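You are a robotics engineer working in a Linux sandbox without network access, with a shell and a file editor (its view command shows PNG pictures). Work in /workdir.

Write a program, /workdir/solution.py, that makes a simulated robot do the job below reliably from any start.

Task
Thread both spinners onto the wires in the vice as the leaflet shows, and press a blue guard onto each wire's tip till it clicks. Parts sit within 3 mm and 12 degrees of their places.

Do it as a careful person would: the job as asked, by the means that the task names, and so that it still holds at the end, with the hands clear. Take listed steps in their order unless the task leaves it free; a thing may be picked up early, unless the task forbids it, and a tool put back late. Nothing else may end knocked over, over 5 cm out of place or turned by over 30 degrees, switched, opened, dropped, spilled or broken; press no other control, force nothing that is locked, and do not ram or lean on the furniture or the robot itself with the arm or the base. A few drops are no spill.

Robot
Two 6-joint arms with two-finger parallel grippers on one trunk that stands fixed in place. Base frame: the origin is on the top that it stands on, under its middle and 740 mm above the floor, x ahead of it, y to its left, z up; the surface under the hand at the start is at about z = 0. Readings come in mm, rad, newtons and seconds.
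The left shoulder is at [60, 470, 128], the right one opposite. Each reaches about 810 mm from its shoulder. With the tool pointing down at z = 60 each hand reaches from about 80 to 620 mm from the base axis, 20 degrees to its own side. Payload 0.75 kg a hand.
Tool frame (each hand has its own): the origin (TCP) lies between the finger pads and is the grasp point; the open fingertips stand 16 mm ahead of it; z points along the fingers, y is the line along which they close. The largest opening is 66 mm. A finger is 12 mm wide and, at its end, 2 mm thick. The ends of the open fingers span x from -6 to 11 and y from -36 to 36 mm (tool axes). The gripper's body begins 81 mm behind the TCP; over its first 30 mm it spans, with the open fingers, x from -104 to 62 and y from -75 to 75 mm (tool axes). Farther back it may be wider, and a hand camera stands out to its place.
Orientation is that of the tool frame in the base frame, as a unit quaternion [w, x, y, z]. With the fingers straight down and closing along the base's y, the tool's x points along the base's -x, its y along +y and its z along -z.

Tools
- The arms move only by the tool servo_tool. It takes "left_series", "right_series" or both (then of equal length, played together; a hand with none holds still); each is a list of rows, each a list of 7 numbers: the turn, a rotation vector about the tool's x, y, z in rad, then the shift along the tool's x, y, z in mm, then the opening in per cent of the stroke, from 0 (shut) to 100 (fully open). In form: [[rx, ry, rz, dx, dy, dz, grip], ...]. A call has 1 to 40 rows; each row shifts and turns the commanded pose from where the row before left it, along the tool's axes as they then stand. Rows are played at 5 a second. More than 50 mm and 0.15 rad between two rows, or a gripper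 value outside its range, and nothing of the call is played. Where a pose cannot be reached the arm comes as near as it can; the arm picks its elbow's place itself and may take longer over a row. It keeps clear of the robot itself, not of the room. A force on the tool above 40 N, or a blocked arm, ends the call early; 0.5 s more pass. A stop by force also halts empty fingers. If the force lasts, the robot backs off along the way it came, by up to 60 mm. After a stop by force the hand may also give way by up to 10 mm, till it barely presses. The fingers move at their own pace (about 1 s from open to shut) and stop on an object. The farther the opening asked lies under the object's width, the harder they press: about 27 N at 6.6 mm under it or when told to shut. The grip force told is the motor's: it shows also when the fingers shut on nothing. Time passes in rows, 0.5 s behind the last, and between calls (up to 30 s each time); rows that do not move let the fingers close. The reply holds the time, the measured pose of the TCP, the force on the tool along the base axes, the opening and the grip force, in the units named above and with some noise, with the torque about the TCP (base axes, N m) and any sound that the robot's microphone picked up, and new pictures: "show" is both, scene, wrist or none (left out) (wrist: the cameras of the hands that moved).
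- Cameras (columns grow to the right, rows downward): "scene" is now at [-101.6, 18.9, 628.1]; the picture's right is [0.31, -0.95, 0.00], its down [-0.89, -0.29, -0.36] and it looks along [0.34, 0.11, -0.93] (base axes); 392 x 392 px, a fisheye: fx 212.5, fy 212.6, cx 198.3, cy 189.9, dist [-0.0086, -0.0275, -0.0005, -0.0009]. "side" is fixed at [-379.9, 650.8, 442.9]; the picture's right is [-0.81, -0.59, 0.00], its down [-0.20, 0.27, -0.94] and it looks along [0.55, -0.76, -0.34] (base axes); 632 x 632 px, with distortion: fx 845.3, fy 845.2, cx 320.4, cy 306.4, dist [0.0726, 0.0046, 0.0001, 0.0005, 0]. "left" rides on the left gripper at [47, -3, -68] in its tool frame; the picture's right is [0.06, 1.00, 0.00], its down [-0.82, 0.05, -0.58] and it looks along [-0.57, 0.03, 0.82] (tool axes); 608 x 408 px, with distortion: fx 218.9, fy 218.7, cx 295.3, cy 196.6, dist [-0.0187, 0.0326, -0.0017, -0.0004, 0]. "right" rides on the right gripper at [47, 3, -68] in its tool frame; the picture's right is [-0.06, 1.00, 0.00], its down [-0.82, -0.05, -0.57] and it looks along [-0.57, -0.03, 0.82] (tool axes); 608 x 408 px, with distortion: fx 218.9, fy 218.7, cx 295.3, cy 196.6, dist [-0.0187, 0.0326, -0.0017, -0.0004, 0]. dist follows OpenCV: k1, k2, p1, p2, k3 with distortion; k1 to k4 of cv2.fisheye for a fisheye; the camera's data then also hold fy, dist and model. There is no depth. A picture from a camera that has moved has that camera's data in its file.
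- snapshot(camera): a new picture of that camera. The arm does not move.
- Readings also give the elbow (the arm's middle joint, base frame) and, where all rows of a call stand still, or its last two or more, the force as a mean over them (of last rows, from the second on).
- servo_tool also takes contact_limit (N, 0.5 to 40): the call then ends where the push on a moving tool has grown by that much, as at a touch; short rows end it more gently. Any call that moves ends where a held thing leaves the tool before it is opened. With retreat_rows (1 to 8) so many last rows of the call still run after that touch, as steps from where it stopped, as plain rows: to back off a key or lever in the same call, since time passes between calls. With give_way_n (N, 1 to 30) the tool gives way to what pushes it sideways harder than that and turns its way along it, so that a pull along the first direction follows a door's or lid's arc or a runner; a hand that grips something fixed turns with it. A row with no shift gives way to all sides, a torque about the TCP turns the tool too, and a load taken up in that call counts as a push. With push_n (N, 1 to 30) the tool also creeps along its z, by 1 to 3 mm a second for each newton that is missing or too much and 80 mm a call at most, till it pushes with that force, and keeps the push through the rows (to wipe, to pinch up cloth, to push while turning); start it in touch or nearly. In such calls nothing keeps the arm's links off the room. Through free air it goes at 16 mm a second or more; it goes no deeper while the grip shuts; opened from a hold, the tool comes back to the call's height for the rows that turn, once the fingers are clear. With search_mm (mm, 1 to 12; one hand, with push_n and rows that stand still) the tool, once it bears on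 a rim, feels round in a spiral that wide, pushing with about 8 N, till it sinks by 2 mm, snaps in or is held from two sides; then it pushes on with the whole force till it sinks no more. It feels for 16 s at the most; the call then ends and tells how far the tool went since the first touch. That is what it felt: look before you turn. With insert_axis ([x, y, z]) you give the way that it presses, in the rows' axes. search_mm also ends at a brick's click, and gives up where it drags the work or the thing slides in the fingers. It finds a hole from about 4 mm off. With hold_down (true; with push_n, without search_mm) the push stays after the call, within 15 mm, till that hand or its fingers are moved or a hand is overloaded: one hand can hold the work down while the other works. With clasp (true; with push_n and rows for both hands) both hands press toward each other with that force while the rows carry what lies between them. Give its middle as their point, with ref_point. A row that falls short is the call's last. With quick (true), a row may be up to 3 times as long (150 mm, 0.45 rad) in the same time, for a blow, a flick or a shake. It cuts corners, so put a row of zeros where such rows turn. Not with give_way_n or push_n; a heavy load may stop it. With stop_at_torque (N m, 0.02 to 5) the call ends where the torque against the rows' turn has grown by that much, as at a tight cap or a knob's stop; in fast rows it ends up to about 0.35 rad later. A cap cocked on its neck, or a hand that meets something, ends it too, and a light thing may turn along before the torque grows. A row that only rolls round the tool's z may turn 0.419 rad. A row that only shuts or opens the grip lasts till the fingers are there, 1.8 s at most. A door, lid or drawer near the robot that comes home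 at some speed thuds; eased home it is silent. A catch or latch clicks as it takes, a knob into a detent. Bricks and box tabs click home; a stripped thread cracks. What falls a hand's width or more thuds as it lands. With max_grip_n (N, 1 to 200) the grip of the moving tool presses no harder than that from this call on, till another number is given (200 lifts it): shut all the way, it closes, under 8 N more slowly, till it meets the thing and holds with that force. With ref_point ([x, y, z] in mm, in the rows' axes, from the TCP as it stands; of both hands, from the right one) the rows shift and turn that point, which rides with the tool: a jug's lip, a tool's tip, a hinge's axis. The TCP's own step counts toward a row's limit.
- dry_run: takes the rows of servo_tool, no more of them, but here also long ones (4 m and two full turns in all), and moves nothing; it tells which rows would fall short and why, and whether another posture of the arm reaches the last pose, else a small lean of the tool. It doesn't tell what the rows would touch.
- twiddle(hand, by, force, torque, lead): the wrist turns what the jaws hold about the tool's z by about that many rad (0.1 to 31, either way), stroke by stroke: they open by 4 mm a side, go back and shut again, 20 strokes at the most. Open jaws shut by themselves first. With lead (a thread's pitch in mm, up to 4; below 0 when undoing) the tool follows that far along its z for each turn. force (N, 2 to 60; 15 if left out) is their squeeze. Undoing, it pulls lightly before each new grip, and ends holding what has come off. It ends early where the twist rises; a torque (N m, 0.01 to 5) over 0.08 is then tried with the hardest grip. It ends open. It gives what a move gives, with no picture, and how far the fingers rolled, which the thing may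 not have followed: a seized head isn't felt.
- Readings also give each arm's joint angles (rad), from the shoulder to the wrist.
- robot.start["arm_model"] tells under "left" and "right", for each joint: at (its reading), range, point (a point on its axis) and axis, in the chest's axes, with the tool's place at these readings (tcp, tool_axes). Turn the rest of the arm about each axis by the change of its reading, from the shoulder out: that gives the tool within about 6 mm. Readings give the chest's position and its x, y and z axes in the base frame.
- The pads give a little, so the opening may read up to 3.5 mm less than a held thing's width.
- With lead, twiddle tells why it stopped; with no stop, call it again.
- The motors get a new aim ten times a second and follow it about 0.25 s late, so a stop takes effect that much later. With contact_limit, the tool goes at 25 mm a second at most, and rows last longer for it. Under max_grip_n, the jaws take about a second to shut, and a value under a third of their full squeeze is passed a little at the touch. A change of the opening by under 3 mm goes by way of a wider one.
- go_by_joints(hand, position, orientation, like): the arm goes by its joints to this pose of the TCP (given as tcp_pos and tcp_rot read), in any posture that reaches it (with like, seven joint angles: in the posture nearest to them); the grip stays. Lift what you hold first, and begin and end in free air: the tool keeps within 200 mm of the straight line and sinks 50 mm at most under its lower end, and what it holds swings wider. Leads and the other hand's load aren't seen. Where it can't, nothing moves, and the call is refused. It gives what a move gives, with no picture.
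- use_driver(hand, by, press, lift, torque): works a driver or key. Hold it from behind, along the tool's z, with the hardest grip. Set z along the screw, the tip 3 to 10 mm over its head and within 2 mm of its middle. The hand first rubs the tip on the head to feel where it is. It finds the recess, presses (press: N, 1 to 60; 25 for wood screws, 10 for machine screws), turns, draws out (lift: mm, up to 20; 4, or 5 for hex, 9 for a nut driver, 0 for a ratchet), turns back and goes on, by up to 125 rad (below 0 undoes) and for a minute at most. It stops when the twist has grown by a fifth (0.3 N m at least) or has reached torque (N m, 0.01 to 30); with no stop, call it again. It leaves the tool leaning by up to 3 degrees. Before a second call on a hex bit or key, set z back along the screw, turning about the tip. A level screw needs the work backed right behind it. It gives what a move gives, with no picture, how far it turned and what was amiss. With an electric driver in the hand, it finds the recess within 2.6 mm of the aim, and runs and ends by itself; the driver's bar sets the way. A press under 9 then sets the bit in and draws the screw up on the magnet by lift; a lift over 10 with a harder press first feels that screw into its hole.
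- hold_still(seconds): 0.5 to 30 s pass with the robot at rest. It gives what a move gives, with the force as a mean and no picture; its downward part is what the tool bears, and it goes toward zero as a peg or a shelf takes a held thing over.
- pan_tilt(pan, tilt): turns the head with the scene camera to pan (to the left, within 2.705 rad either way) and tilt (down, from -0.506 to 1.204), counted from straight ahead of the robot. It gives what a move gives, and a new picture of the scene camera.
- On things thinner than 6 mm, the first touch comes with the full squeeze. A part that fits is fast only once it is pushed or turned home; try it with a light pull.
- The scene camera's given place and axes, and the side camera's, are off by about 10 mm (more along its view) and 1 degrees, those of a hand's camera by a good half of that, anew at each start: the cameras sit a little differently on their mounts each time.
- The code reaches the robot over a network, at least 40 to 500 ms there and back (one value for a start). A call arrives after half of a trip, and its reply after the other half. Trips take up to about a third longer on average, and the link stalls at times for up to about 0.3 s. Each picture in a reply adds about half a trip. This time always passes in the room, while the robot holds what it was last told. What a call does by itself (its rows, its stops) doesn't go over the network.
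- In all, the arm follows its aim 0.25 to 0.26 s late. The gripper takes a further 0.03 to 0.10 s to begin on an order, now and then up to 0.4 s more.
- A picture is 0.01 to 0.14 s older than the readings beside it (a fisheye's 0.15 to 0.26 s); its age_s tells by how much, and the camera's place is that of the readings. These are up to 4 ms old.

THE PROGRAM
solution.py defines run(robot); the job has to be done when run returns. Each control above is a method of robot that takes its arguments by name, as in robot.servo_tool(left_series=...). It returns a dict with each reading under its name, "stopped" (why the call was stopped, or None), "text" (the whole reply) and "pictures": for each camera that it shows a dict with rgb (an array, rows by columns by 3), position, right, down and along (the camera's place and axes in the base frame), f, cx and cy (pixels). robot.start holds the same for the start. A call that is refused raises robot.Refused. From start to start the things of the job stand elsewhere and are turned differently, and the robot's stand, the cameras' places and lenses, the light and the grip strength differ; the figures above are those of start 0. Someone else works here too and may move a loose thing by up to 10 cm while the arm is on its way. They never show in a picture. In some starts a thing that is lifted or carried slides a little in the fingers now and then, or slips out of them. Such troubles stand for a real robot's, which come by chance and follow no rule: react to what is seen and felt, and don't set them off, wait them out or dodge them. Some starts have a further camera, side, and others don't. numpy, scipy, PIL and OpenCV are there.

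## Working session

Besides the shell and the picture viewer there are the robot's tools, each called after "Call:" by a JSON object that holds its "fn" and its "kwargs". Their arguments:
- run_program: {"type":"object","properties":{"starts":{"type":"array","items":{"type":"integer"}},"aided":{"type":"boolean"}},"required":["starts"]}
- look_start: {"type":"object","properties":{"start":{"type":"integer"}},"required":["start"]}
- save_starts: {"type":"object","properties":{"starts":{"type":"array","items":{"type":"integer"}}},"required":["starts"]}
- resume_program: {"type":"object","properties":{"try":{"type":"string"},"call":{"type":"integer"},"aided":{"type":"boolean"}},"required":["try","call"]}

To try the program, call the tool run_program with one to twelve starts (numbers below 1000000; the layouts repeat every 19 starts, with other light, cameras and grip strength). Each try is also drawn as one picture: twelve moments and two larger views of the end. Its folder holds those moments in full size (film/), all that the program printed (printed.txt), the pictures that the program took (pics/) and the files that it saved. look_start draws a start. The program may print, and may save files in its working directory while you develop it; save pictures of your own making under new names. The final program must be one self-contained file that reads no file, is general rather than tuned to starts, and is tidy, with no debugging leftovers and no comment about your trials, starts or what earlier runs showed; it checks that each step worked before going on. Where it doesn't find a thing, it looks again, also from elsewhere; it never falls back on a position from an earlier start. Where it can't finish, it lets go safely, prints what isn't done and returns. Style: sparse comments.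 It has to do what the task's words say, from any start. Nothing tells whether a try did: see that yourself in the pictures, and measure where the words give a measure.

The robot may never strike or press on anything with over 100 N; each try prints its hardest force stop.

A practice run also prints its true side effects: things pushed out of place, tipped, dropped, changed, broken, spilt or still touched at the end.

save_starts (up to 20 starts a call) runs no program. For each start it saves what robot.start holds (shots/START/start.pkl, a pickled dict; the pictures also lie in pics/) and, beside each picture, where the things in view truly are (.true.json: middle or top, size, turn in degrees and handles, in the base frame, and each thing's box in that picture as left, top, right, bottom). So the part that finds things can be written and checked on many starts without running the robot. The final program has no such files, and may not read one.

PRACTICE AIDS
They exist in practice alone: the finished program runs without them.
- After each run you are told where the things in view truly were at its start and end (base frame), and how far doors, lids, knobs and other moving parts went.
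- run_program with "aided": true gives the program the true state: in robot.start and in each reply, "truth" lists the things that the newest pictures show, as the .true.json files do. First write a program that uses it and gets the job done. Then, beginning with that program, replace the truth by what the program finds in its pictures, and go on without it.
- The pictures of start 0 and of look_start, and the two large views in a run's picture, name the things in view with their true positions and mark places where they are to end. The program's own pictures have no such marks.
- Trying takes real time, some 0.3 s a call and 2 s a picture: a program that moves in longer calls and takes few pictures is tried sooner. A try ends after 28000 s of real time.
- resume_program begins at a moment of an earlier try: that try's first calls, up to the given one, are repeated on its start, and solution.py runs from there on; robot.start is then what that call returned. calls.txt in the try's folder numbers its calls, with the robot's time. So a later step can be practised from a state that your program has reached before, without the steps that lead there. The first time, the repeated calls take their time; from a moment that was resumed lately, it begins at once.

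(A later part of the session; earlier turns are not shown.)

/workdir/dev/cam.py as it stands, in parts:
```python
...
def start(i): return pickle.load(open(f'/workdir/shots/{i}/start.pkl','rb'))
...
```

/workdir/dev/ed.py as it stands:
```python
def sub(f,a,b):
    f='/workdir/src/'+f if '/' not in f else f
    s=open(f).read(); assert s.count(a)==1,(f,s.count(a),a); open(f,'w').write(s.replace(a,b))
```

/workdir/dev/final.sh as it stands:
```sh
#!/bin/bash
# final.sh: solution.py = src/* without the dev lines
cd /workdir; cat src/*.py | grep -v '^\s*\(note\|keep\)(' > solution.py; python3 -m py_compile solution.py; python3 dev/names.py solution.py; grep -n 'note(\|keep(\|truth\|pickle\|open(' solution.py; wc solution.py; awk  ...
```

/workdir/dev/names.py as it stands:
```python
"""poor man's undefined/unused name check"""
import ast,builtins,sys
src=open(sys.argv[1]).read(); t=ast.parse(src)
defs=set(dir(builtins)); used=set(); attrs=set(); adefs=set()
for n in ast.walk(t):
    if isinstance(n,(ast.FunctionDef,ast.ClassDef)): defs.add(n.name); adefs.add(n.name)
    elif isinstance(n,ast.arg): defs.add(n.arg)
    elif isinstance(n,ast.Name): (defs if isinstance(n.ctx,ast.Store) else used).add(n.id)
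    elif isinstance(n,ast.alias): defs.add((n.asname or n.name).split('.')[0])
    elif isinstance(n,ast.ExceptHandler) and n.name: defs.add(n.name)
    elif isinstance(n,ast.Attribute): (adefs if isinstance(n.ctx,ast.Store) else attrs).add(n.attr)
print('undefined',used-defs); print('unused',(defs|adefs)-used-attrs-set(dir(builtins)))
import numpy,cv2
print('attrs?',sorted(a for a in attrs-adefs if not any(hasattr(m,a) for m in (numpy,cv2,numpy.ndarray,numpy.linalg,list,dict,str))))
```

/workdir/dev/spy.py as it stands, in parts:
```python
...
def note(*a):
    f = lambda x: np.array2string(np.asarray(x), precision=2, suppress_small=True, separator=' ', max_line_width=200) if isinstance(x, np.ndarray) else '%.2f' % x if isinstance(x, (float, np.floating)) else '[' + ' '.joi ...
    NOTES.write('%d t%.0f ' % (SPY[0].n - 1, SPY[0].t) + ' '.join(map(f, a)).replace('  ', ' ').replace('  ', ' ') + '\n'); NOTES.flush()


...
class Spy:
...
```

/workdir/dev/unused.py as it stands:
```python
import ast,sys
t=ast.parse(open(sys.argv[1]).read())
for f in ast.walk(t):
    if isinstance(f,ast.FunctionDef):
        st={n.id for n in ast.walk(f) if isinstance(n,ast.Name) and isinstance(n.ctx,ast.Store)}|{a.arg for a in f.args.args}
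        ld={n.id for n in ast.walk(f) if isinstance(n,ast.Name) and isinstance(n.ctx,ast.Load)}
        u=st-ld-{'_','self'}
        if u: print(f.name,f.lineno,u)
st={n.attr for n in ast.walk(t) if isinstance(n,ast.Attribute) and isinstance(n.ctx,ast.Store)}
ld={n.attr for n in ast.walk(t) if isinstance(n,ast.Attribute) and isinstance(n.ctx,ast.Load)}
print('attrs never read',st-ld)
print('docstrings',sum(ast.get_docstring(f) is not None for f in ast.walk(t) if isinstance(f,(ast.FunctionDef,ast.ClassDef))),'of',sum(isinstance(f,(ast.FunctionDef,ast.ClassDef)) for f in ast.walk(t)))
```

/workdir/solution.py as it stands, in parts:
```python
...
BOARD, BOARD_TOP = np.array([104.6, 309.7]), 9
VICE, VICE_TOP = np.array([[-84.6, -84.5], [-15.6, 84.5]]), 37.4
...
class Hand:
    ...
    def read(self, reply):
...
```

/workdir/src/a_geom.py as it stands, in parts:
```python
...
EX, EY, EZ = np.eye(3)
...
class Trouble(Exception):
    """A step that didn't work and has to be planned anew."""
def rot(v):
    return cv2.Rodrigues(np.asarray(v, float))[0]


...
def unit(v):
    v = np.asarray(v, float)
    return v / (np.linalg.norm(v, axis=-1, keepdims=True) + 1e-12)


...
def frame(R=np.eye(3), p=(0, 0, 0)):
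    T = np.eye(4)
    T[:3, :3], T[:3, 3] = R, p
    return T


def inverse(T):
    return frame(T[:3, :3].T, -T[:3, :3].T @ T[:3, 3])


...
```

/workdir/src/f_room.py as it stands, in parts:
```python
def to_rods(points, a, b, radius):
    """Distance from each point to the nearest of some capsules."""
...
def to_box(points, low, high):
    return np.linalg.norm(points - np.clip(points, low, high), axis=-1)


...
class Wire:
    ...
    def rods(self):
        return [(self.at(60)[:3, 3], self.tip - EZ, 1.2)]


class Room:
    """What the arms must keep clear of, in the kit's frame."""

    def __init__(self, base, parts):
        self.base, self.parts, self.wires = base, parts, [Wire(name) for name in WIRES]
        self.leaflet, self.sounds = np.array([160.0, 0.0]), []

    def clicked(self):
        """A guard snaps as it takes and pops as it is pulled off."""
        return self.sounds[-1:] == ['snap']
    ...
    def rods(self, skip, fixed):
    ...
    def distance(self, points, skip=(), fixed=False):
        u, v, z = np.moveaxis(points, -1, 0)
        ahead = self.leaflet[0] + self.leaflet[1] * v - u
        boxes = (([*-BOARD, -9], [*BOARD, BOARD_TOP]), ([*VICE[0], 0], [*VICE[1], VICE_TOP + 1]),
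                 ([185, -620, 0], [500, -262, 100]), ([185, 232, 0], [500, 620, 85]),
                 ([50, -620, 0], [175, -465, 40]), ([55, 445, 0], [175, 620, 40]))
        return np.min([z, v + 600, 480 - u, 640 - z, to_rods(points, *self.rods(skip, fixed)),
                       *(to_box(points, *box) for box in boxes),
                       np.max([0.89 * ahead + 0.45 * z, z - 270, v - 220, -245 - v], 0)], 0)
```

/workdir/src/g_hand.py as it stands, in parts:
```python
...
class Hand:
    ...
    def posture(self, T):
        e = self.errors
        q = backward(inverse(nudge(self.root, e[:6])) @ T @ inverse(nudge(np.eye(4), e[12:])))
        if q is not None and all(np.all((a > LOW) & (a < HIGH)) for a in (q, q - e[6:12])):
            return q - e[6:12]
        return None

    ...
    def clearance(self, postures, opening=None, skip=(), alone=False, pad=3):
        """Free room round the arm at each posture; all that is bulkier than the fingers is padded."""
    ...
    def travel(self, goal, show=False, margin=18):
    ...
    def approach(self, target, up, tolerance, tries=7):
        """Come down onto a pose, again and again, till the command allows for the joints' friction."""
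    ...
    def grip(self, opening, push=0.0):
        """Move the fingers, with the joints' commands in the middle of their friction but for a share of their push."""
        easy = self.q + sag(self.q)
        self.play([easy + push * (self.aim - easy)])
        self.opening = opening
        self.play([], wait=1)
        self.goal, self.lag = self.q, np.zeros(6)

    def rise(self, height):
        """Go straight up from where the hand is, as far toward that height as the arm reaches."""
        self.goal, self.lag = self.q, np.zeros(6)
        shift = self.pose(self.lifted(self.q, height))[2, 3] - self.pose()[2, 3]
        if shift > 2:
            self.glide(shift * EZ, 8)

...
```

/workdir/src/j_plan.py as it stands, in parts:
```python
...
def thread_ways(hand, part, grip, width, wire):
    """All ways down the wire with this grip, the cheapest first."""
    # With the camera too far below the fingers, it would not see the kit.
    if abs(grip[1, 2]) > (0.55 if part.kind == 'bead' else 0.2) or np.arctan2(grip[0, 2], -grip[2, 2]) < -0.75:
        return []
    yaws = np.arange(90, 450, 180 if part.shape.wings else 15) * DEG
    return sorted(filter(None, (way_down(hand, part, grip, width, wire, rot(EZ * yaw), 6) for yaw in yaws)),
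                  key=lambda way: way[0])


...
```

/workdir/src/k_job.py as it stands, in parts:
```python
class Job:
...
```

View /workdir/v/a.png

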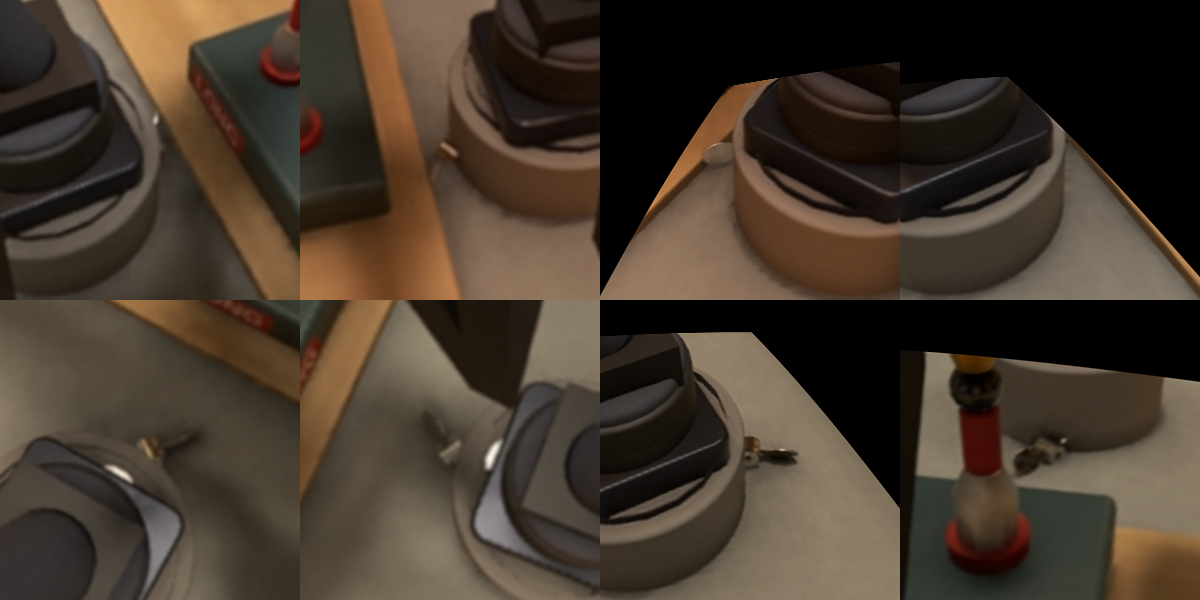

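```bash
cd /workdir; export OMP_NUM_THREADS=1 OPENBLAS_NUM_THREADS=1; cat dev/build.sh; sed -n 1,60p dev/spy.py; cat > dev/x5.py <<'EOF'


class GiveUp(Exception):
    pass


def inject(robot):
    global choose, grasps
    rng = np.random.default_rng(int(abs(sum(robot.start['right_tcp_pos'])) * 10))
    count, toppled = {}, set()
    plain_choose, plain_grasps, thread, search, take = choose, grasps, Job.thread, Job.search, Job.take
    only = [None]

    def offset(part, g):
        return np.degrees(np.arcsin(min(1, abs(g.tool[:2, 1] @ unit(part.T[:2, 2])))))

    def my_grasps(part, asides):
        found = plain_grasps(part, asides)
        return found if only[0] is None else [g for g in found if abs(offset(part, g) - only[0]) < 5]

    def my_choose(hands, part, wire):
        if part.kind not in ('bead', 'blade') and abs(part.T[2, 2]) < 0.5 and count.get(part, 0) < 2:
            if wire:
                return None, None
            only[0] = rng.choice([15, 30, 45, 60, 75])
            hand, grasp = plain_choose(hands, part, None)
            only[0] = None
            if hand:
                return hand, grasp
            count[part] = 9
        return plain_choose(hands, part, wire)

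    def my_take(job, hand, part, grasp, view):
        if part.kind not in ('bead', 'blade') and abs(part.T[2, 2]) < 0.5 and 8 < offset(part, grasp) < 82:
            count[part] = count.get(part, 0) + 1
            note('OBLIQUE', part.name, offset(part, grasp), part.T[:3, 3], 'width', grasp.width, 'short', grasp.short, 'aside', grasp.choice[3])
            try:
                return take(job, hand, part, grasp, view)
            finally:
                note('OBLIQUE end width', hand.width)
        return take(job, hand, part, grasp, view)

    def my_thread(job, hand, part, wire, R, low):
        if part.kind not in ('bead', 'blade') and part not in toppled and part not in count:
            toppled.add(part)
            if rng.random() < 0.45:
                for _ in range(300):
                    T = frame(rot(EZ * rng.uniform(0, 6.3)) @ rot(EY * 0.9), [rng.uniform(118, 135), rng.uniform(-200, 150), part.shape.half + 12])
                    tool = T @ inverse(part.grip); q, q2 = hand.posture(tool), hand.posture(frame(p=40 * EZ) @ tool)
                    if q is not None and q2 is not None and hand.clearance([q, q2], hand.width + 12, alone=True).min() > 3:
                        view = hand.travel(q2, show=True); hand.approach(view.slack @ tool, EZ, 3); hand.grip(hand.width + 12)
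                        hand.load, part.grip, part.last_seen = None, None, T[:3, 3]; hand.rise(80)
                        note('INJECT topple', part.name, T[:3, 3]); raise Trouble('toppled the %s' % part.name)
        return thread(job, hand, part, wire, R, low)

    def my_search(job, part, attempt):
        if attempt > 4: raise GiveUp(part.name)
        search(job, part, attempt)
    choose, grasps, Job.thread, Job.search, Job.take = my_choose, my_grasps, my_thread, my_search, my_take


plain_run = run


def run(robot):
    import traceback
    try:
        spy = Spy(robot); inject(spy); plain_run(spy)
        note('END')
    except Exception:
        note('CRASH', traceback.format_exc())
        print(traceback.format_exc()[-300:])
EOF
dev/build.sh dev/spy.py dev/x5.py
```

```text
#!/bin/bash
# build.sh [extra dev files...]: solution.py = src/* + extras
cd /workdir; cat src/*.py "$@" > solution.py; python3 -m py_compile solution.py


import os, pickle, time
NOTES = open('notes.txt', 'w')
SPY = []


def note(*a):
    f = lambda x: np.array2string(np.asarray(x), precision=2, suppress_small=True, separator=' ', max_line_width=200) if isinstance(x, np.ndarray) else '%.2f' % x if isinstance(x, (float, np.floating)) else '[' + ' '.join(map(f, x)) + ']' if isinstance(x, (list, tuple)) else str(x)
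    NOTES.write('%d t%.0f ' % (SPY[0].n - 1, SPY[0].t) + ' '.join(map(f, a)).replace('  ', ' ').replace('  ', ' ') + '\n'); NOTES.flush()


def keep(**kw):
    pickle.dump(dict(kw, n=SPY[0].n - 1), SPY[0].extra); SPY[0].extra.flush()


class Spy:
    def __init__(self, robot):
        self.robot, self.Refused, self.start = robot, robot.Refused, robot.start
        self.file = open('log.pkl', 'wb'); self.extra = open('extra.pkl', 'wb'); self.n = 0; self.t = 0; SPY.append(self)
        self.keep('start', {}, robot.start)

    def keep(self, name, kw, r):
        r = dict(r); pics = {}; self.t = r.get('t', self.t)
        for c, p in r.get('pictures', {}).items():
            pics[c] = dict(p, rgb=None, sum=int(np.asarray(p['rgb'], np.int64).sum()))
        r['pictures'] = pics
        pickle.dump(dict(r, name=name, kw=kw, n=self.n), self.file); self.file.flush(); self.n += 1
        if r.get('stopped') or 'heard' in r.get('text', ''): note('!!', r.get('stopped'), [l for l in r['text'].split('\n') if 'heard' in l])

    def __getattr__(self, name):
        def call(**kw):
            r = getattr(self.robot, name)(**kw); self.keep(name, kw, r); return r
        return call
```

Call:
{"fn": "run_program", "kwargs": {"starts": [329,331,332,335,336,337], "aided": true}}

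```text
start 329: the program ran to its end; ended at 1461 s after 577 calls; force stops 0; side effects: none; picture: runs/030_start329/film.png
truly, at the start (base frame, mm): red sleeve middle [323.0, -371.0, 5.0], turned 34.0 degrees; black bead middle [243.0, 149.0, 22.0], turned -90.0 degrees; brass spinner body middle [314.0, -23.0, 22.0], turned -11.0 degrees; yellow bead middle [295.0, 89.0, 22.0], turned -90.0 degrees; brass bell weight middle [340.0, -136.0, 7.0], turned -153.0 degrees; red bead middle [191.0, 149.0, 22.0], turned -90.0 degrees; silver twin blade middle [132.0, -303.0, 15.0], turned 34.0 degrees; red bead middle [295.0, 209.0, 22.0], turned -90.0 degrees; green sleeve middle [391.0, -219.0, 9.0], turned 127.0 degrees; white bead middle [243.0, 89.0, 22.0], turned -90.0 degrees; silver spinner body middle [136.0, -235.0, 19.0], turned 86.0 degrees; orange bead middle [295.0, 149.0, 22.0], turned -90.0 degrees; yellow bead middle [191.0, 89.0, 22.0], turned -90.0 degrees; brass twin blade middle [391.0, -111.0, 6.0], turned -67.0 degrees; black bead middle [243.0, 209.0, 22.0], turned -90.0 degrees; blue tip guard middle [147.0, -201.0, 17.0], turned 132.0 degrees
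truly, at the end (base frame, mm): red sleeve middle [170.0, 0.0, 76.0], turned 169.0 degrees; black bead middle [170.0, -101.0, 153.0], turned 46.0 degrees; brass spinner body middle [171.0, -1.0, 108.0], turned 98.0 degrees; yellow bead middle [171.0, -101.0, 131.0], turned -7.0 degrees; brass bell weight middle [171.0, -1.0, 138.0], turned -53.0 degrees; red bead middle [170.0, -1.0, 149.0], turned 0.0 degrees; silver twin blade middle [170.0, -1.0, 161.0], turned -89.0 degrees; red bead middle [170.0, -1.0, 172.0], turned -1.0 degrees; green sleeve middle [170.0, -101.0, 76.0], turned -158.0 degrees; white bead middle [170.0, -101.0, 90.0], turned 146.0 degrees; silver spinner body middle [170.0, -101.0, 105.0], turned 162.0 degrees; orange bead middle [170.0, -101.0, 120.0], turned 15.0 degrees; yellow bead middle [170.0, -1.0, 126.0], turned 149.0 degrees; brass twin blade middle [170.0, -101.0, 142.0], turned -89.0 degrees; black bead middle [171.0, -1.0, 90.0], turned 15.0 degrees; blue tip guard middle [170.0, -1.0, 192.0], turned -17.0 degrees
Trying again: the red sleeve was not caught by the fingers
Trying again: toppled the green sleeve
Trying again: the green sleeve was not caught by the fingers
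Trying again: toppled the silver body
Trying again: the silver body was not caught by the fingers
Both spinners are threaded and their guards have clicked home.

start 331: the program ran to its end; ended at 1203 s after 478 calls; force stops 0; side effects: none; picture: runs/030_start331/film.png
truly, at the start (base frame, mm): red sleeve middle [341.0, -44.0, 5.0], turned 83.0 degrees; black bead middle [243.0, 149.0, 22.0], turned -90.0 degrees; brass spinner body middle [341.0, -383.0, 6.0], turned -116.0 degrees; yellow bead middle [295.0, 89.0, 22.0], turned -90.0 degrees; brass bell weight middle [100.0, -42.0, 7.0], turned 83.0 degrees; red bead middle [191.0, 149.0, 22.0], turned -90.0 degrees; silver twin blade middle [349.0, 125.0, 6.0], turned 50.0 degrees; red bead middle [295.0, 209.0, 22.0], turned -90.0 degrees; green sleeve middle [261.0, -57.0, 18.0], turned 29.0 degrees; white bead middle [243.0, 89.0, 22.0], turned -90.0 degrees; silver spinner body middle [371.0, -31.0, 10.0], turned 45.0 degrees; orange bead middle [295.0, 149.0, 22.0], turned -90.0 degrees; yellow bead middle [191.0, 89.0, 22.0], turned -90.0 degrees; brass twin blade middle [316.0, -312.0, 15.0], turned -46.0 degrees; black bead middle [243.0, 209.0, 22.0], turned -90.0 degrees; blue tip guard middle [290.0, 37.0, 17.0], turned 73.0 degrees
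truly, at the end (base frame, mm): red sleeve middle [170.0, -1.0, 76.0], turned 92.0 degrees; black bead middle [170.0, -2.0, 90.0], turned -166.0 degrees; brass spinner body middle [170.0, -1.0, 108.0], turned 130.0 degrees; yellow bead middle [170.0, -100.0, 131.0], turned -4.0 degrees; brass bell weight middle [170.0, 0.0, 138.0], turned -98.0 degrees; red bead middle [170.0, -1.0, 149.0], turned 79.0 degrees; silver twin blade middle [170.0, -2.0, 161.0], turned -89.0 degrees; red bead middle [170.0, 0.0, 172.0], turned 104.0 degrees; green sleeve middle [171.0, -101.0, 76.0], turned -67.0 degrees; white bead middle [171.0, -101.0, 90.0], turned -8.0 degrees; silver spinner body middle [171.0, -101.0, 105.0], turned 142.0 degrees; orange bead middle [170.0, -101.0, 120.0], turned -120.0 degrees; yellow bead middle [170.0, -1.0, 126.0], turned 44.0 degrees; brass twin blade middle [170.0, -101.0, 142.0], turned -89.0 degrees; black bead middle [170.0, -101.0, 153.0], turned -136.0 degrees; blue tip guard middle [170.0, -101.0, 173.0], turned 163.0 degrees
Both spinners are threaded and their guards have clicked home.

start 332: the program ran to its end; ended at 1853 s after 656 calls; force stops 0; side effects: none; picture: runs/030_start332/film.png
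truly, at the start (base frame, mm): red sleeve middle [191.0, -297.0, 5.0], turned 68.0 degrees; black bead middle [343.0, 149.0, 22.0], turned -90.0 degrees; brass spinner body middle [439.0, -368.0, 13.0], turned -53.0 degrees; yellow bead middle [395.0, 89.0, 22.0], turned -90.0 degrees; brass bell weight middle [295.0, -220.0, 16.0], turned 176.0 degrees; red bead middle [291.0, 149.0, 22.0], turned -90.0 degrees; silver twin blade middle [295.0, -359.0, 15.0], turned -178.0 degrees; red bead middle [395.0, 209.0, 22.0], turned -90.0 degrees; green sleeve middle [369.0, -97.0, 18.0], turned -163.0 degrees; white bead middle [343.0, 89.0, 22.0], turned -90.0 degrees; silver spinner body middle [192.0, -79.0, 10.0], turned 59.0 degrees; orange bead middle [395.0, 149.0, 22.0], turned -90.0 degrees; yellow bead middle [291.0, 89.0, 22.0], turned -90.0 degrees; brass twin blade middle [456.0, -204.0, 6.0], turned 94.0 degrees; black bead middle [343.0, 209.0, 22.0], turned -90.0 degrees; blue tip guard middle [206.0, -15.0, 6.0], turned 90.0 degrees
truly, at the end (base frame, mm): red sleeve middle [270.0, -1.0, 76.0], turned 31.0 degrees; black bead middle [270.0, -101.0, 153.0], turned -122.0 degrees; brass spinner body middle [270.0, -1.0, 108.0], turned -100.0 degrees; yellow bead middle [271.0, -101.0, 131.0], turned -173.0 degrees; brass bell weight middle [271.0, -2.0, 138.0], turned 67.0 degrees; red bead middle [270.0, -1.0, 172.0], turned 135.0 degrees; silver twin blade middle [271.0, -1.0, 161.0], turned -89.0 degrees; red bead middle [270.0, 0.0, 149.0], turned -31.0 degrees; green sleeve middle [270.0, -100.0, 76.0], turned 106.0 degrees; white bead middle [270.0, -101.0, 90.0], turned 178.0 degrees; silver spinner body middle [271.0, -102.0, 105.0],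 turned 141.0 degrees; orange bead middle [270.0, -102.0, 120.0], turned -13.0 degrees; yellow bead middle [271.0, -1.0, 126.0], turned 16.0 degrees; brass twin blade middle [270.0, -101.0, 142.0], turned -89.0 degrees; black bead middle [271.0, -1.0, 90.0], turned -1.0 degrees; blue tip guard middle [270.0, -1.0, 192.0], turned -163.0 degrees
Trying again: the red sleeve was not caught by the fingers
Trying again: toppled the brass body
Trying again: the brass body was not caught by the fingers
Trying again: the brass body is no longer where it was
Trying again: the silver blade is no longer where it was
Trying again: the silver blade is no longer where it was
Trying again: toppled the blue guard
Both spinners are threaded and their guards have clicked home.

start 335: the program ran to its end; ended at 1223 s after 504 calls; force stops 0; side effects: none; picture: runs/030_start335/film.png
truly, at the start (base frame, mm): red sleeve middle [134.0, -347.0, 18.0], turned 147.0 degrees; black bead middle [193.0, 149.0, 22.0], turned -90.0 degrees; brass spinner body middle [49.0, -237.0, 13.0], turned -74.0 degrees; yellow bead middle [245.0, 89.0, 22.0], turned -90.0 degrees; brass bell weight middle [260.0, -161.0, 16.0], turned -67.0 degrees; red bead middle [141.0, 149.0, 22.0], turned -90.0 degrees; silver twin blade middle [271.0, -235.0, 15.0], turned -132.0 degrees; red bead middle [245.0, 209.0, 22.0], turned -90.0 degrees; green sleeve middle [119.0, -178.0, 18.0], turned -126.0 degrees; white bead middle [193.0, 89.0, 22.0], turned -90.0 degrees; silver spinner body middle [292.0, 83.0, 6.0], turned -84.0 degrees; orange bead middle [245.0, 149.0, 22.0], turned -90.0 degrees; yellow bead middle [141.0, 89.0, 22.0], turned -90.0 degrees; brass twin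 blade middle [325.0, -36.0, 6.0], turned -85.0 degrees; black bead middle [193.0, 209.0, 22.0], turned -90.0 degrees; blue tip guard middle [316.0, -222.0, 8.0], turned -159.0 degrees
truly, at the end (base frame, mm): red sleeve middle [120.0, -2.0, 76.0], turned 18.0 degrees; black bead middle [120.0, -2.0, 90.0], turned 147.0 degrees; brass spinner body middle [121.0, -1.0, 108.0], turned 56.0 degrees; yellow bead middle [120.0, -101.0, 131.0], turned 140.0 degrees; brass bell weight middle [121.0, -1.0, 138.0], turned 22.0 degrees; red bead middle [120.0, -2.0, 172.0], turned 1.0 degrees; silver twin blade middle [121.0, -1.0, 161.0], turned -89.0 degrees; red bead middle [120.0, -2.0, 149.0], turned 16.0 degrees; green sleeve middle [121.0, -101.0, 76.0], turned 78.0 degrees; white bead middle [121.0, -101.0, 90.0], turned -139.0 degrees; silver spinner body middle [120.0, -101.0, 105.0], turned 1.0 degrees; orange bead middle [120.0, -101.0, 120.0], turned 100.0 degrees; yellow bead middle [121.0, -1.0, 126.0], turned 22.0 degrees; brass twin blade middle [121.0, -101.0, 142.0], turned 91.0 degrees; black bead middle [121.0, -101.0, 153.0], turned 15.0 degrees; blue tip guard middle [120.0, -1.0, 192.0], turned -170.0 degrees
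Trying again: the silver body was not caught by the fingers
Trying again: the black bead is no longer where it was
Trying again: toppled the blue guard
Both spinners are threaded and their guards have clicked home.

start 336: the program ran to its end; ended at 1246 s after 498 calls; force stops 0; side effects: none; picture: runs/030_start336/film.png
truly, at the start (base frame, mm): red sleeve middle [220.0, -253.0, 18.0], turned 144.0 degrees; black bead middle [343.0, 149.0, 22.0], turned -90.0 degrees; brass spinner body middle [412.0, 26.0, 22.0], turned 66.0 degrees; yellow bead middle [395.0, 89.0, 22.0], turned -90.0 degrees; brass bell weight middle [364.0, -401.0, 8.0], turned 74.0 degrees; red bead middle [291.0, 149.0, 22.0], turned -90.0 degrees; silver twin blade middle [318.0, -281.0, 15.0], turned -157.0 degrees; red bead middle [395.0, 209.0, 22.0], turned -90.0 degrees; green sleeve middle [264.0, -227.0, 18.0], turned -79.0 degrees; white bead middle [343.0, 89.0, 22.0], turned -90.0 degrees; silver spinner body middle [412.0, -285.0, 19.0], turned 131.0 degrees; orange bead middle [395.0, 149.0, 22.0], turned -90.0 degrees; yellow bead middle [291.0, 89.0, 22.0], turned -90.0 degrees; brass twin blade middle [475.0, -231.0, 6.0], turned -106.0 degrees; black bead middle [343.0, 209.0, 22.0], turned -90.0 degrees; blue tip guard middle [367.0, 283.0, 6.0], turned 177.0 degrees
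truly, at the end (base frame, mm): red sleeve middle [270.0, -1.0, 76.0], turned -127.0 degrees; black bead middle [270.0, -100.0, 153.0], turned -120.0 degrees; brass spinner body middle [271.0, -1.0, 108.0], turned -90.0 degrees; yellow bead middle [271.0, -1.0, 126.0], turned 15.0 degrees; brass bell weight middle [270.0, -1.0, 138.0], turned 137.0 degrees; red bead middle [270.0, 0.0, 149.0], turned 135.0 degrees; silver twin blade middle [270.0, 0.0, 161.0], turned 90.0 degrees; red bead middle [270.0, -1.0, 172.0], turned 0.0 degrees; green sleeve middle [270.0, -101.0, 76.0], turned 25.0 degrees; white bead middle [271.0, -101.0, 90.0], turned -180.0 degrees; silver spinner body middle [270.0, -101.0, 105.0], turned -128.0 degrees; orange bead middle [271.0, -101.0, 120.0], turned -167.0 degrees; yellow bead middle [270.0, -101.0, 131.0], turned 1.0 degrees; brass twin blade middle [271.0, -101.0, 142.0], turned -90.0 degrees; black bead middle [270.0, -1.0, 90.0], turned -1.0 degrees; blue tip guard middle [270.0, -1.0, 192.0], turned 66.0 degrees
Trying again: the brass bell is no longer where it was
Both spinners are threaded and their guards have clicked home.

start 337: the program ran to its end; ended at 1528 s after 513 calls; force stops 0; side effects: none; picture: runs/030_start337/film.png
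truly, at the start (base frame, mm): red sleeve middle [204.0, -369.0, 9.0], turned 65.0 degrees; black bead middle [243.0, 149.0, 22.0], turned -90.0 degrees; brass spinner body middle [284.0, -332.0, 22.0], turned 83.0 degrees; yellow bead middle [295.0, 89.0, 22.0], turned -90.0 degrees; brass bell weight middle [368.0, -45.0, 8.0], turned 108.0 degrees; red bead middle [191.0, 149.0, 22.0], turned -90.0 degrees; silver twin blade middle [342.0, 70.0, 7.0], turned 143.0 degrees; red bead middle [295.0, 209.0, 22.0], turned -90.0 degrees; green sleeve middle [232.0, 40.0, 18.0], turned -148.0 degrees; white bead middle [243.0, 89.0, 22.0], turned -90.0 degrees; silver spinner body middle [348.0, -217.0, 10.0], turned -12.0 degrees; orange bead middle [295.0, 149.0, 22.0], turned -90.0 degrees; yellow bead middle [191.0, 89.0, 22.0], turned -90.0 degrees; brass twin blade middle [186.0, -205.0, 16.0], turned -134.0 degrees; black bead middle [243.0, 209.0, 22.0], turned -90.0 degrees; blue tip guard middle [99.0, -264.0, 8.0], turned -135.0 degrees
truly, at the end (base frame, mm): red sleeve middle [170.0, 0.0, 76.0], turned -158.0 degrees; black bead middle [170.0, -1.0, 90.0], turned 0.0 degrees; brass spinner body middle [170.0, -1.0, 108.0], turned -178.0 degrees; yellow bead middle [171.0, -100.0, 131.0], turned -8.0 degrees; brass bell weight middle [171.0, 0.0, 138.0], turned 45.0 degrees; red bead middle [170.0, -1.0, 172.0], turned 150.0 degrees; silver twin blade middle [170.0, -1.0, 161.0], turned 90.0 degrees; red bead middle [170.0, 0.0, 149.0], turned 0.0 degrees; green sleeve middle [170.0, -100.0, 76.0], turned 68.0 degrees; white bead middle [170.0, -101.0, 90.0], turned -5.0 degrees; silver spinner body middle [170.0, -101.0, 105.0], turned 110.0 degrees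; orange bead middle [170.0, -102.0, 120.0], turned 15.0 degrees; yellow bead middle [171.0, -1.0, 126.0], turned 0.0 degrees; brass twin blade middle [170.0, -102.0, 142.0], turned 90.0 degrees; black bead middle [170.0, -101.0, 153.0], turned 150.0 degrees; blue tip guard middle [170.0, -1.0, 192.0], turned 61.0 degrees
Trying again: toppled the brass body
Trying again: the brass bell was not caught by the fingers
Both spinners are threaded and their guards have clicked home.
```

```bash
cd /workdir; export OMP_NUM_THREADS=1 OPENBLAS_NUM_THREADS=1; dev/final.sh | tail -3; for s in 329 331 332 335 336 337; do echo == $s; grep -h "OBLIQUE\|INJECT\|TROUBLE\|!!" runs/030_start$s/notes.txt | grep -v "snap\|heard: thud" | cut -c1-150; done
```

```text
attrs? ['Refused', 'as_matrix', 'as_quat', 'as_rotvec', 'default_rng', 'dirichlet', 'findall', 'from_matrix', 'from_quat', 'go_by_joints', 'integers', 'pan_tilt', 'permutation', 'servo_tool', 'start', 'uniform']
 1671 10977 84117 solution.py
0
== 329
43 t127 OBLIQUE red sleeve 30.00 [ 102.79 -319.82 5.92] width 17.14 short 0.11 aside 0
51 t138 OBLIQUE end width 31.00
51 t138 TROUBLE the red sleeve was not caught by the fingers
62 t181 OBLIQUE red sleeve 60.00 [ 101.6 -322.46 6.03] width 20.19 short 0 aside 3
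68 t191 OBLIQUE end width 18.50
117 t324 INJECT topple green sleeve [134.9 79.37 21. ]
117 t324 TROUBLE toppled the green sleeve
128 t365 OBLIQUE green sleeve 45.00 [135.69 55.7 4.48] width 19.20 short 0.72 aside 0
136 t376 OBLIQUE end width 32.80
136 t376 TROUBLE the green sleeve was not caught by the fingers
262 t693 INJECT topple silver body [129.07 77.69 22. ]
262 t693 TROUBLE toppled the silver body
275 t741 OBLIQUE silver body 75.00 [121.46 91.05 6.09] width 21.68 short 4.16 aside 0
281 t750 OBLIQUE end width 20.60
294 t781 OBLIQUE silver body 45.00 [61.94 -1.02 15.39] width 20.04 short 0 aside 0
302 t792 OBLIQUE end width 34.20
302 t792 TROUBLE the silver body was not caught by the fingers
== 331
134 t348 OBLIQUE brass body 60.00 [ 120.94 -332.56 7.05] width 26.74 short 0 aside 0
141 t361 OBLIQUE end width 25.50
153 t394 OBLIQUE brass body 15.00 [56.34 -1.89 16.13] width 15.51 short 0 aside 0
159 t404 OBLIQUE end width 11.70
== 332
43 t147 OBLIQUE red sleeve 60.00 [-128.55 -245.83 5.78] width 20.18 short 0.20 aside 0
48 t155 OBLIQUE end width 18.40
61 t200 OBLIQUE red sleeve 30.00 [41.05 19.37 13.86] width 17.13 short 0.34 aside 0
70 t216 OBLIQUE end width 30.80
70 t216 TROUBLE the red sleeve was not caught by the fingers
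197 t566 INJECT topple brass body [122.54 3.64 25. ]
197 t566 TROUBLE toppled the brass body
209 t604 OBLIQUE brass body 45.00 [125.47 20.31 6.93] width 24.38 short 0 aside 0
217 t617 OBLIQUE end width 37.90
217 t617 TROUBLE the brass body was not caught by the fingers
241 t696 OBLIQUE brass body 15.00 [124.62 20.82 7.16] width 15.50 short 0 aside 0
249 t712 OBLIQUE end width 11.80
258 t730 TROUBLE the brass body is no longer where it was
473 t1334 TROUBLE the silver blade is no longer where it was
488 t1394 TROUBLE the silver blade is no longer where it was
598 t1699 INJECT topple blue guard [130.07 -79.83 20. ]
598 t1699 TROUBLE toppled the blue guard
== 335
143 t386 OBLIQUE silver body 60.00 [121.72 133.29 6.54] width 21.56 short 3.27 aside 3
150 t395 OBLIQUE end width 30.00
150 t395 TROUBLE the silver body was not caught by the fingers
162 t432 OBLIQUE silver body 75.00 [114.78 119.75 6.84] width 21.61 short 4.46 aside 0
167 t439 OBLIQUE end width 20.00
348 t874 TROUBLE the black bead is no longer where it was
433 t1055 INJECT topple blue guard [ 123.51 -134.73 20. ]
433 t1055 TROUBLE toppled the blue guard
443 t1088 OBLIQUE blue guard 45.00 [ 118.09 -114.37 6.53] width 17.95 short 0 aside 0
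449 t1097 OBLIQUE end width 15.90
462 t1134 OBLIQUE blue guard 60.00 [58.73 -2.91 15.35] width 18.54 short 0 aside 0
467 t1141 OBLIQUE end width 16.30
== 336
214 t560 OBLIQUE brass bell 45.00 [ 43.82 -350.74 8.43] width 18.46 short 0 aside 0
220 t570 OBLIQUE end width 16.40
232 t608 OBLIQUE brass bell 75.00 [56.53 0.36 16.75] width 16.44 short 0 aside 0
238 t618 OBLIQUE end width 12.60
248 t638 TROUBLE the brass bell is no longer where it was
430 t1092 OBLIQUE blue guard 75.00 [ 47.38 333.92 6.64] width 17.89 short 0 aside 0
436 t1101 OBLIQUE end width 15.70
452 t1149 OBLIQUE blue guard 15.00 [59.12 -1.79 15.24] width 14.66 short 0 aside 0
459 t1161 OBLIQUE end width 11.00
== 337
133 t398 INJECT topple brass body [123.26 -44.21 25. ]
133 t398 TROUBLE toppled the brass body
143 t437 OBLIQUE brass body 60.00 [138.53 -30.63 7.31] width 26.76 short 0 aside 0
149 t449 OBLIQUE end width 25.10
162 t490 OBLIQUE brass body 15.00 [38.76 -1.03 16.05] width 15.50 short 0 aside 0
167 t499 OBLIQUE end width 12.00
274 t811 OBLIQUE brass bell 75.00 [147.81 5.29 8.71] width 17.03 short 0 aside 0
282 t826 OBLIQUE end width 30.90
282 t826 TROUBLE the brass bell was not caught by the fingers
295 t878 OBLIQUE brass bell 15.00 [147.7 3.46 7.83] width 18.11 short 0 aside 0
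301 t890 OBLIQUE end width 15.70
```

```bash
cd /workdir; export OMP_NUM_THREADS=1 OPENBLAS_NUM_THREADS=1; python3 - <<'EOF'
import sys; sys.path.insert(0,'dev')
from ed import sub
s=open('src/f_room.py').read()
print(s[:200])
sub('src/f_room.py',"""        boxes = (([*-BOARD, -9], [*BOARD, BOARD_TOP]), ([*VICE[0], 0], [*VICE[1], VICE_TOP + 1]),
                 ([185, -620, 0], [500, -262, 100]), ([185, 232, 0], [500, 620, 85]),
                 ([50, -620, 0], [175, -465, 40]), ([55, 445, 0], [175, 620, 40]))
        return np.min([z, v + 600, 480 - u, 640 - z, to_rods(points, *self.rods(skip, fixed)),
                       *(to_box(points, *box) for box in boxes),
                       np.max([0.89 * ahead + 0.45 * z, z - 270, v - 220, -245 - v], 0)], 0)
""","""        leaflet = np.max([0.89 * ahead + 0.45 * z, z - 270, v - 220, -245 - v], 0)
        walls = z, v + 600, 480 - u, 640 - z
        kit = ([*-BOARD, -9], [*BOARD, BOARD_TOP]), ([*VICE[0], 0], [*VICE[1], VICE_TOP + 1])
        return np.min([leaflet, *walls, *(to_box(points, *box) for box in kit + TRAYS + RAGS),
                       to_rods(points, *self.rods(skip, fixed))], 0)
""")
sub('src/f_room.py',"""class Room:
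""","""# Zones of the bench beyond the board that the arms stay out of.
TRAYS = ([185, -620, 0], [500, -262, 100]), ([185, 232, 0], [500, 620, 85])
RAGS = ([50, -620, 0], [175, -465, 40]), ([55, 445, 0], [175, 620, 40])


class Room:
""")
sub('src/j_plan.py',"""    # With the camera too far below the fingers, it would not see the kit.
    if abs(grip[1, 2]) > (0.55 if part.kind == 'bead' else 0.2) or np.arctan2(grip[0, 2], -grip[2, 2]) < -0.75:
        return []
""","""    crooked = abs(grip[1, 2]) > (0.55 if part.kind == 'bead' else 0.2)
    camera_too_low = np.arctan2(grip[0, 2], -grip[2, 2]) < -0.75
    if crooked or camera_too_low:
        return []
""")
EOF
dev/final.sh; python3 dev/unused.py solution.py; diff data/keep/solution_028.py solution.py; python3 - <<'EOF'
import importlib.util, numpy as np
def ld(p):
    s=importlib.util.spec_from_file_location('m',p); m=importlib.util.module_from_spec(s); s.loader.exec_module(m); return m
a,b=ld('data/keep/solution_028.py'),ld('solution.py')
P=np.random.default_rng(0).uniform([-400,-700,-10],[550,700,700],(50,400,3))
print(np.abs(a.Room(a.frame(p=[-220,51,0]),[]).distance(P)-b.Room(a.frame(p=[-220,51,0]),[]).distance(P)).max())
EOF
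cp solution.py data/keep/solution_031.py; cp -r src data/keep/src_run031
```

```text
def to_rods(points, a, b, radius):
    """Distance from each point to the nearest of some capsules."""
    d = b - a
    length = (d * d).sum(-1) + 1e-9
    along = points @ d.T - (a * d).sum(-1)
  
undefined set()
unused {'run', '_', '__init__'}
attrs? ['Refused', 'as_matrix', 'as_quat', 'as_rotvec', 'default_rng', 'dirichlet', 'findall', 'from_matrix', 'from_quat', 'go_by_joints', 'integers', 'pan_tilt', 'permutation', 'servo_tool', 'start', 'uniform']
 1676 10996 84181 solution.py
0
attrs never read set()
docstrings 83 of 174
714a715,719
> # Zones of the bench beyond the board that the arms stay out of.
> TRAYS = ([185, -620, 0], [500, -262, 100]), ([185, 232, 0], [500, 620, 85])
> RAGS = ([50, -620, 0], [175, -465, 40]), ([55, 445, 0], [175, 620, 40])
> 
> 
743,748c748,752
<         boxes = (([*-BOARD, -9], [*BOARD, BOARD_TOP]), ([*VICE[0], 0], [*VICE[1], VICE_TOP + 1]),
<                  ([185, -620, 0], [500, -262, 100]), ([185, 232, 0], [500, 620, 85]),
<                  ([50, -620, 0], [175, -465, 40]), ([55, 445, 0], [175, 620, 40]))
<         return np.min([z, v + 600, 480 - u, 640 - z, to_rods(points, *self.rods(skip, fixed)),
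<                        *(to_box(points, *box) for box in boxes),
<                        np.max([0.89 * ahead + 0.45 * z, z - 270, v - 220, -245 - v], 0)], 0)
---
>         leaflet = np.max([0.89 * ahead + 0.45 * z, z - 270, v - 220, -245 - v], 0)
>         walls = z, v + 600, 480 - u, 640 - z
>         kit = ([*-BOARD, -9], [*BOARD, BOARD_TOP]), ([*VICE[0], 0], [*VICE[1], VICE_TOP + 1])
>         return np.min([leaflet, *walls, *(to_box(points, *box) for box in kit + TRAYS + RAGS),
>                        to_rods(points, *self.rods(skip, fixed))], 0)
1199a1204
>         oblique = abs(R[:2, 1] @ T[:2, 2] * np.cross(R[:, 1], T[:3, 2])[2]) * (part.kind not in ('bead', 'blade'))
1202c1207
<                      + 3 * squaring + 3 * (self.width > 30) + 0.3 * (14 - gape) + abs(aside) + self.failures)
---
>                      + 3 * squaring + 20 * oblique + 3 * (self.width > 30) + 0.3 * (14 - gape) + abs(aside) + self.failures)
1223c1228
<         for heading in np.arctan2(R[1, 2], R[0, 2]) + np.arange(90, 450, 15 if part.kind == 'bead' else 180) * DEG:
---
>         for heading in np.arctan2(R[1, 2], R[0, 2]) + np.arange(0, 360, 15) * DEG:
1275,1276c1280,1282
<     # With the camera too far below the fingers, it would not see the kit.
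<     if abs(grip[1, 2]) > 0.55 or np.arctan2(grip[0, 2], -grip[2, 2]) < -0.75:
---
>     crooked = abs(grip[1, 2]) > (0.55 if part.kind == 'bead' else 0.2)
>     camera_too_low = np.arctan2(grip[0, 2], -grip[2, 2]) < -0.75
>     if crooked or camera_too_low:
0.0
```

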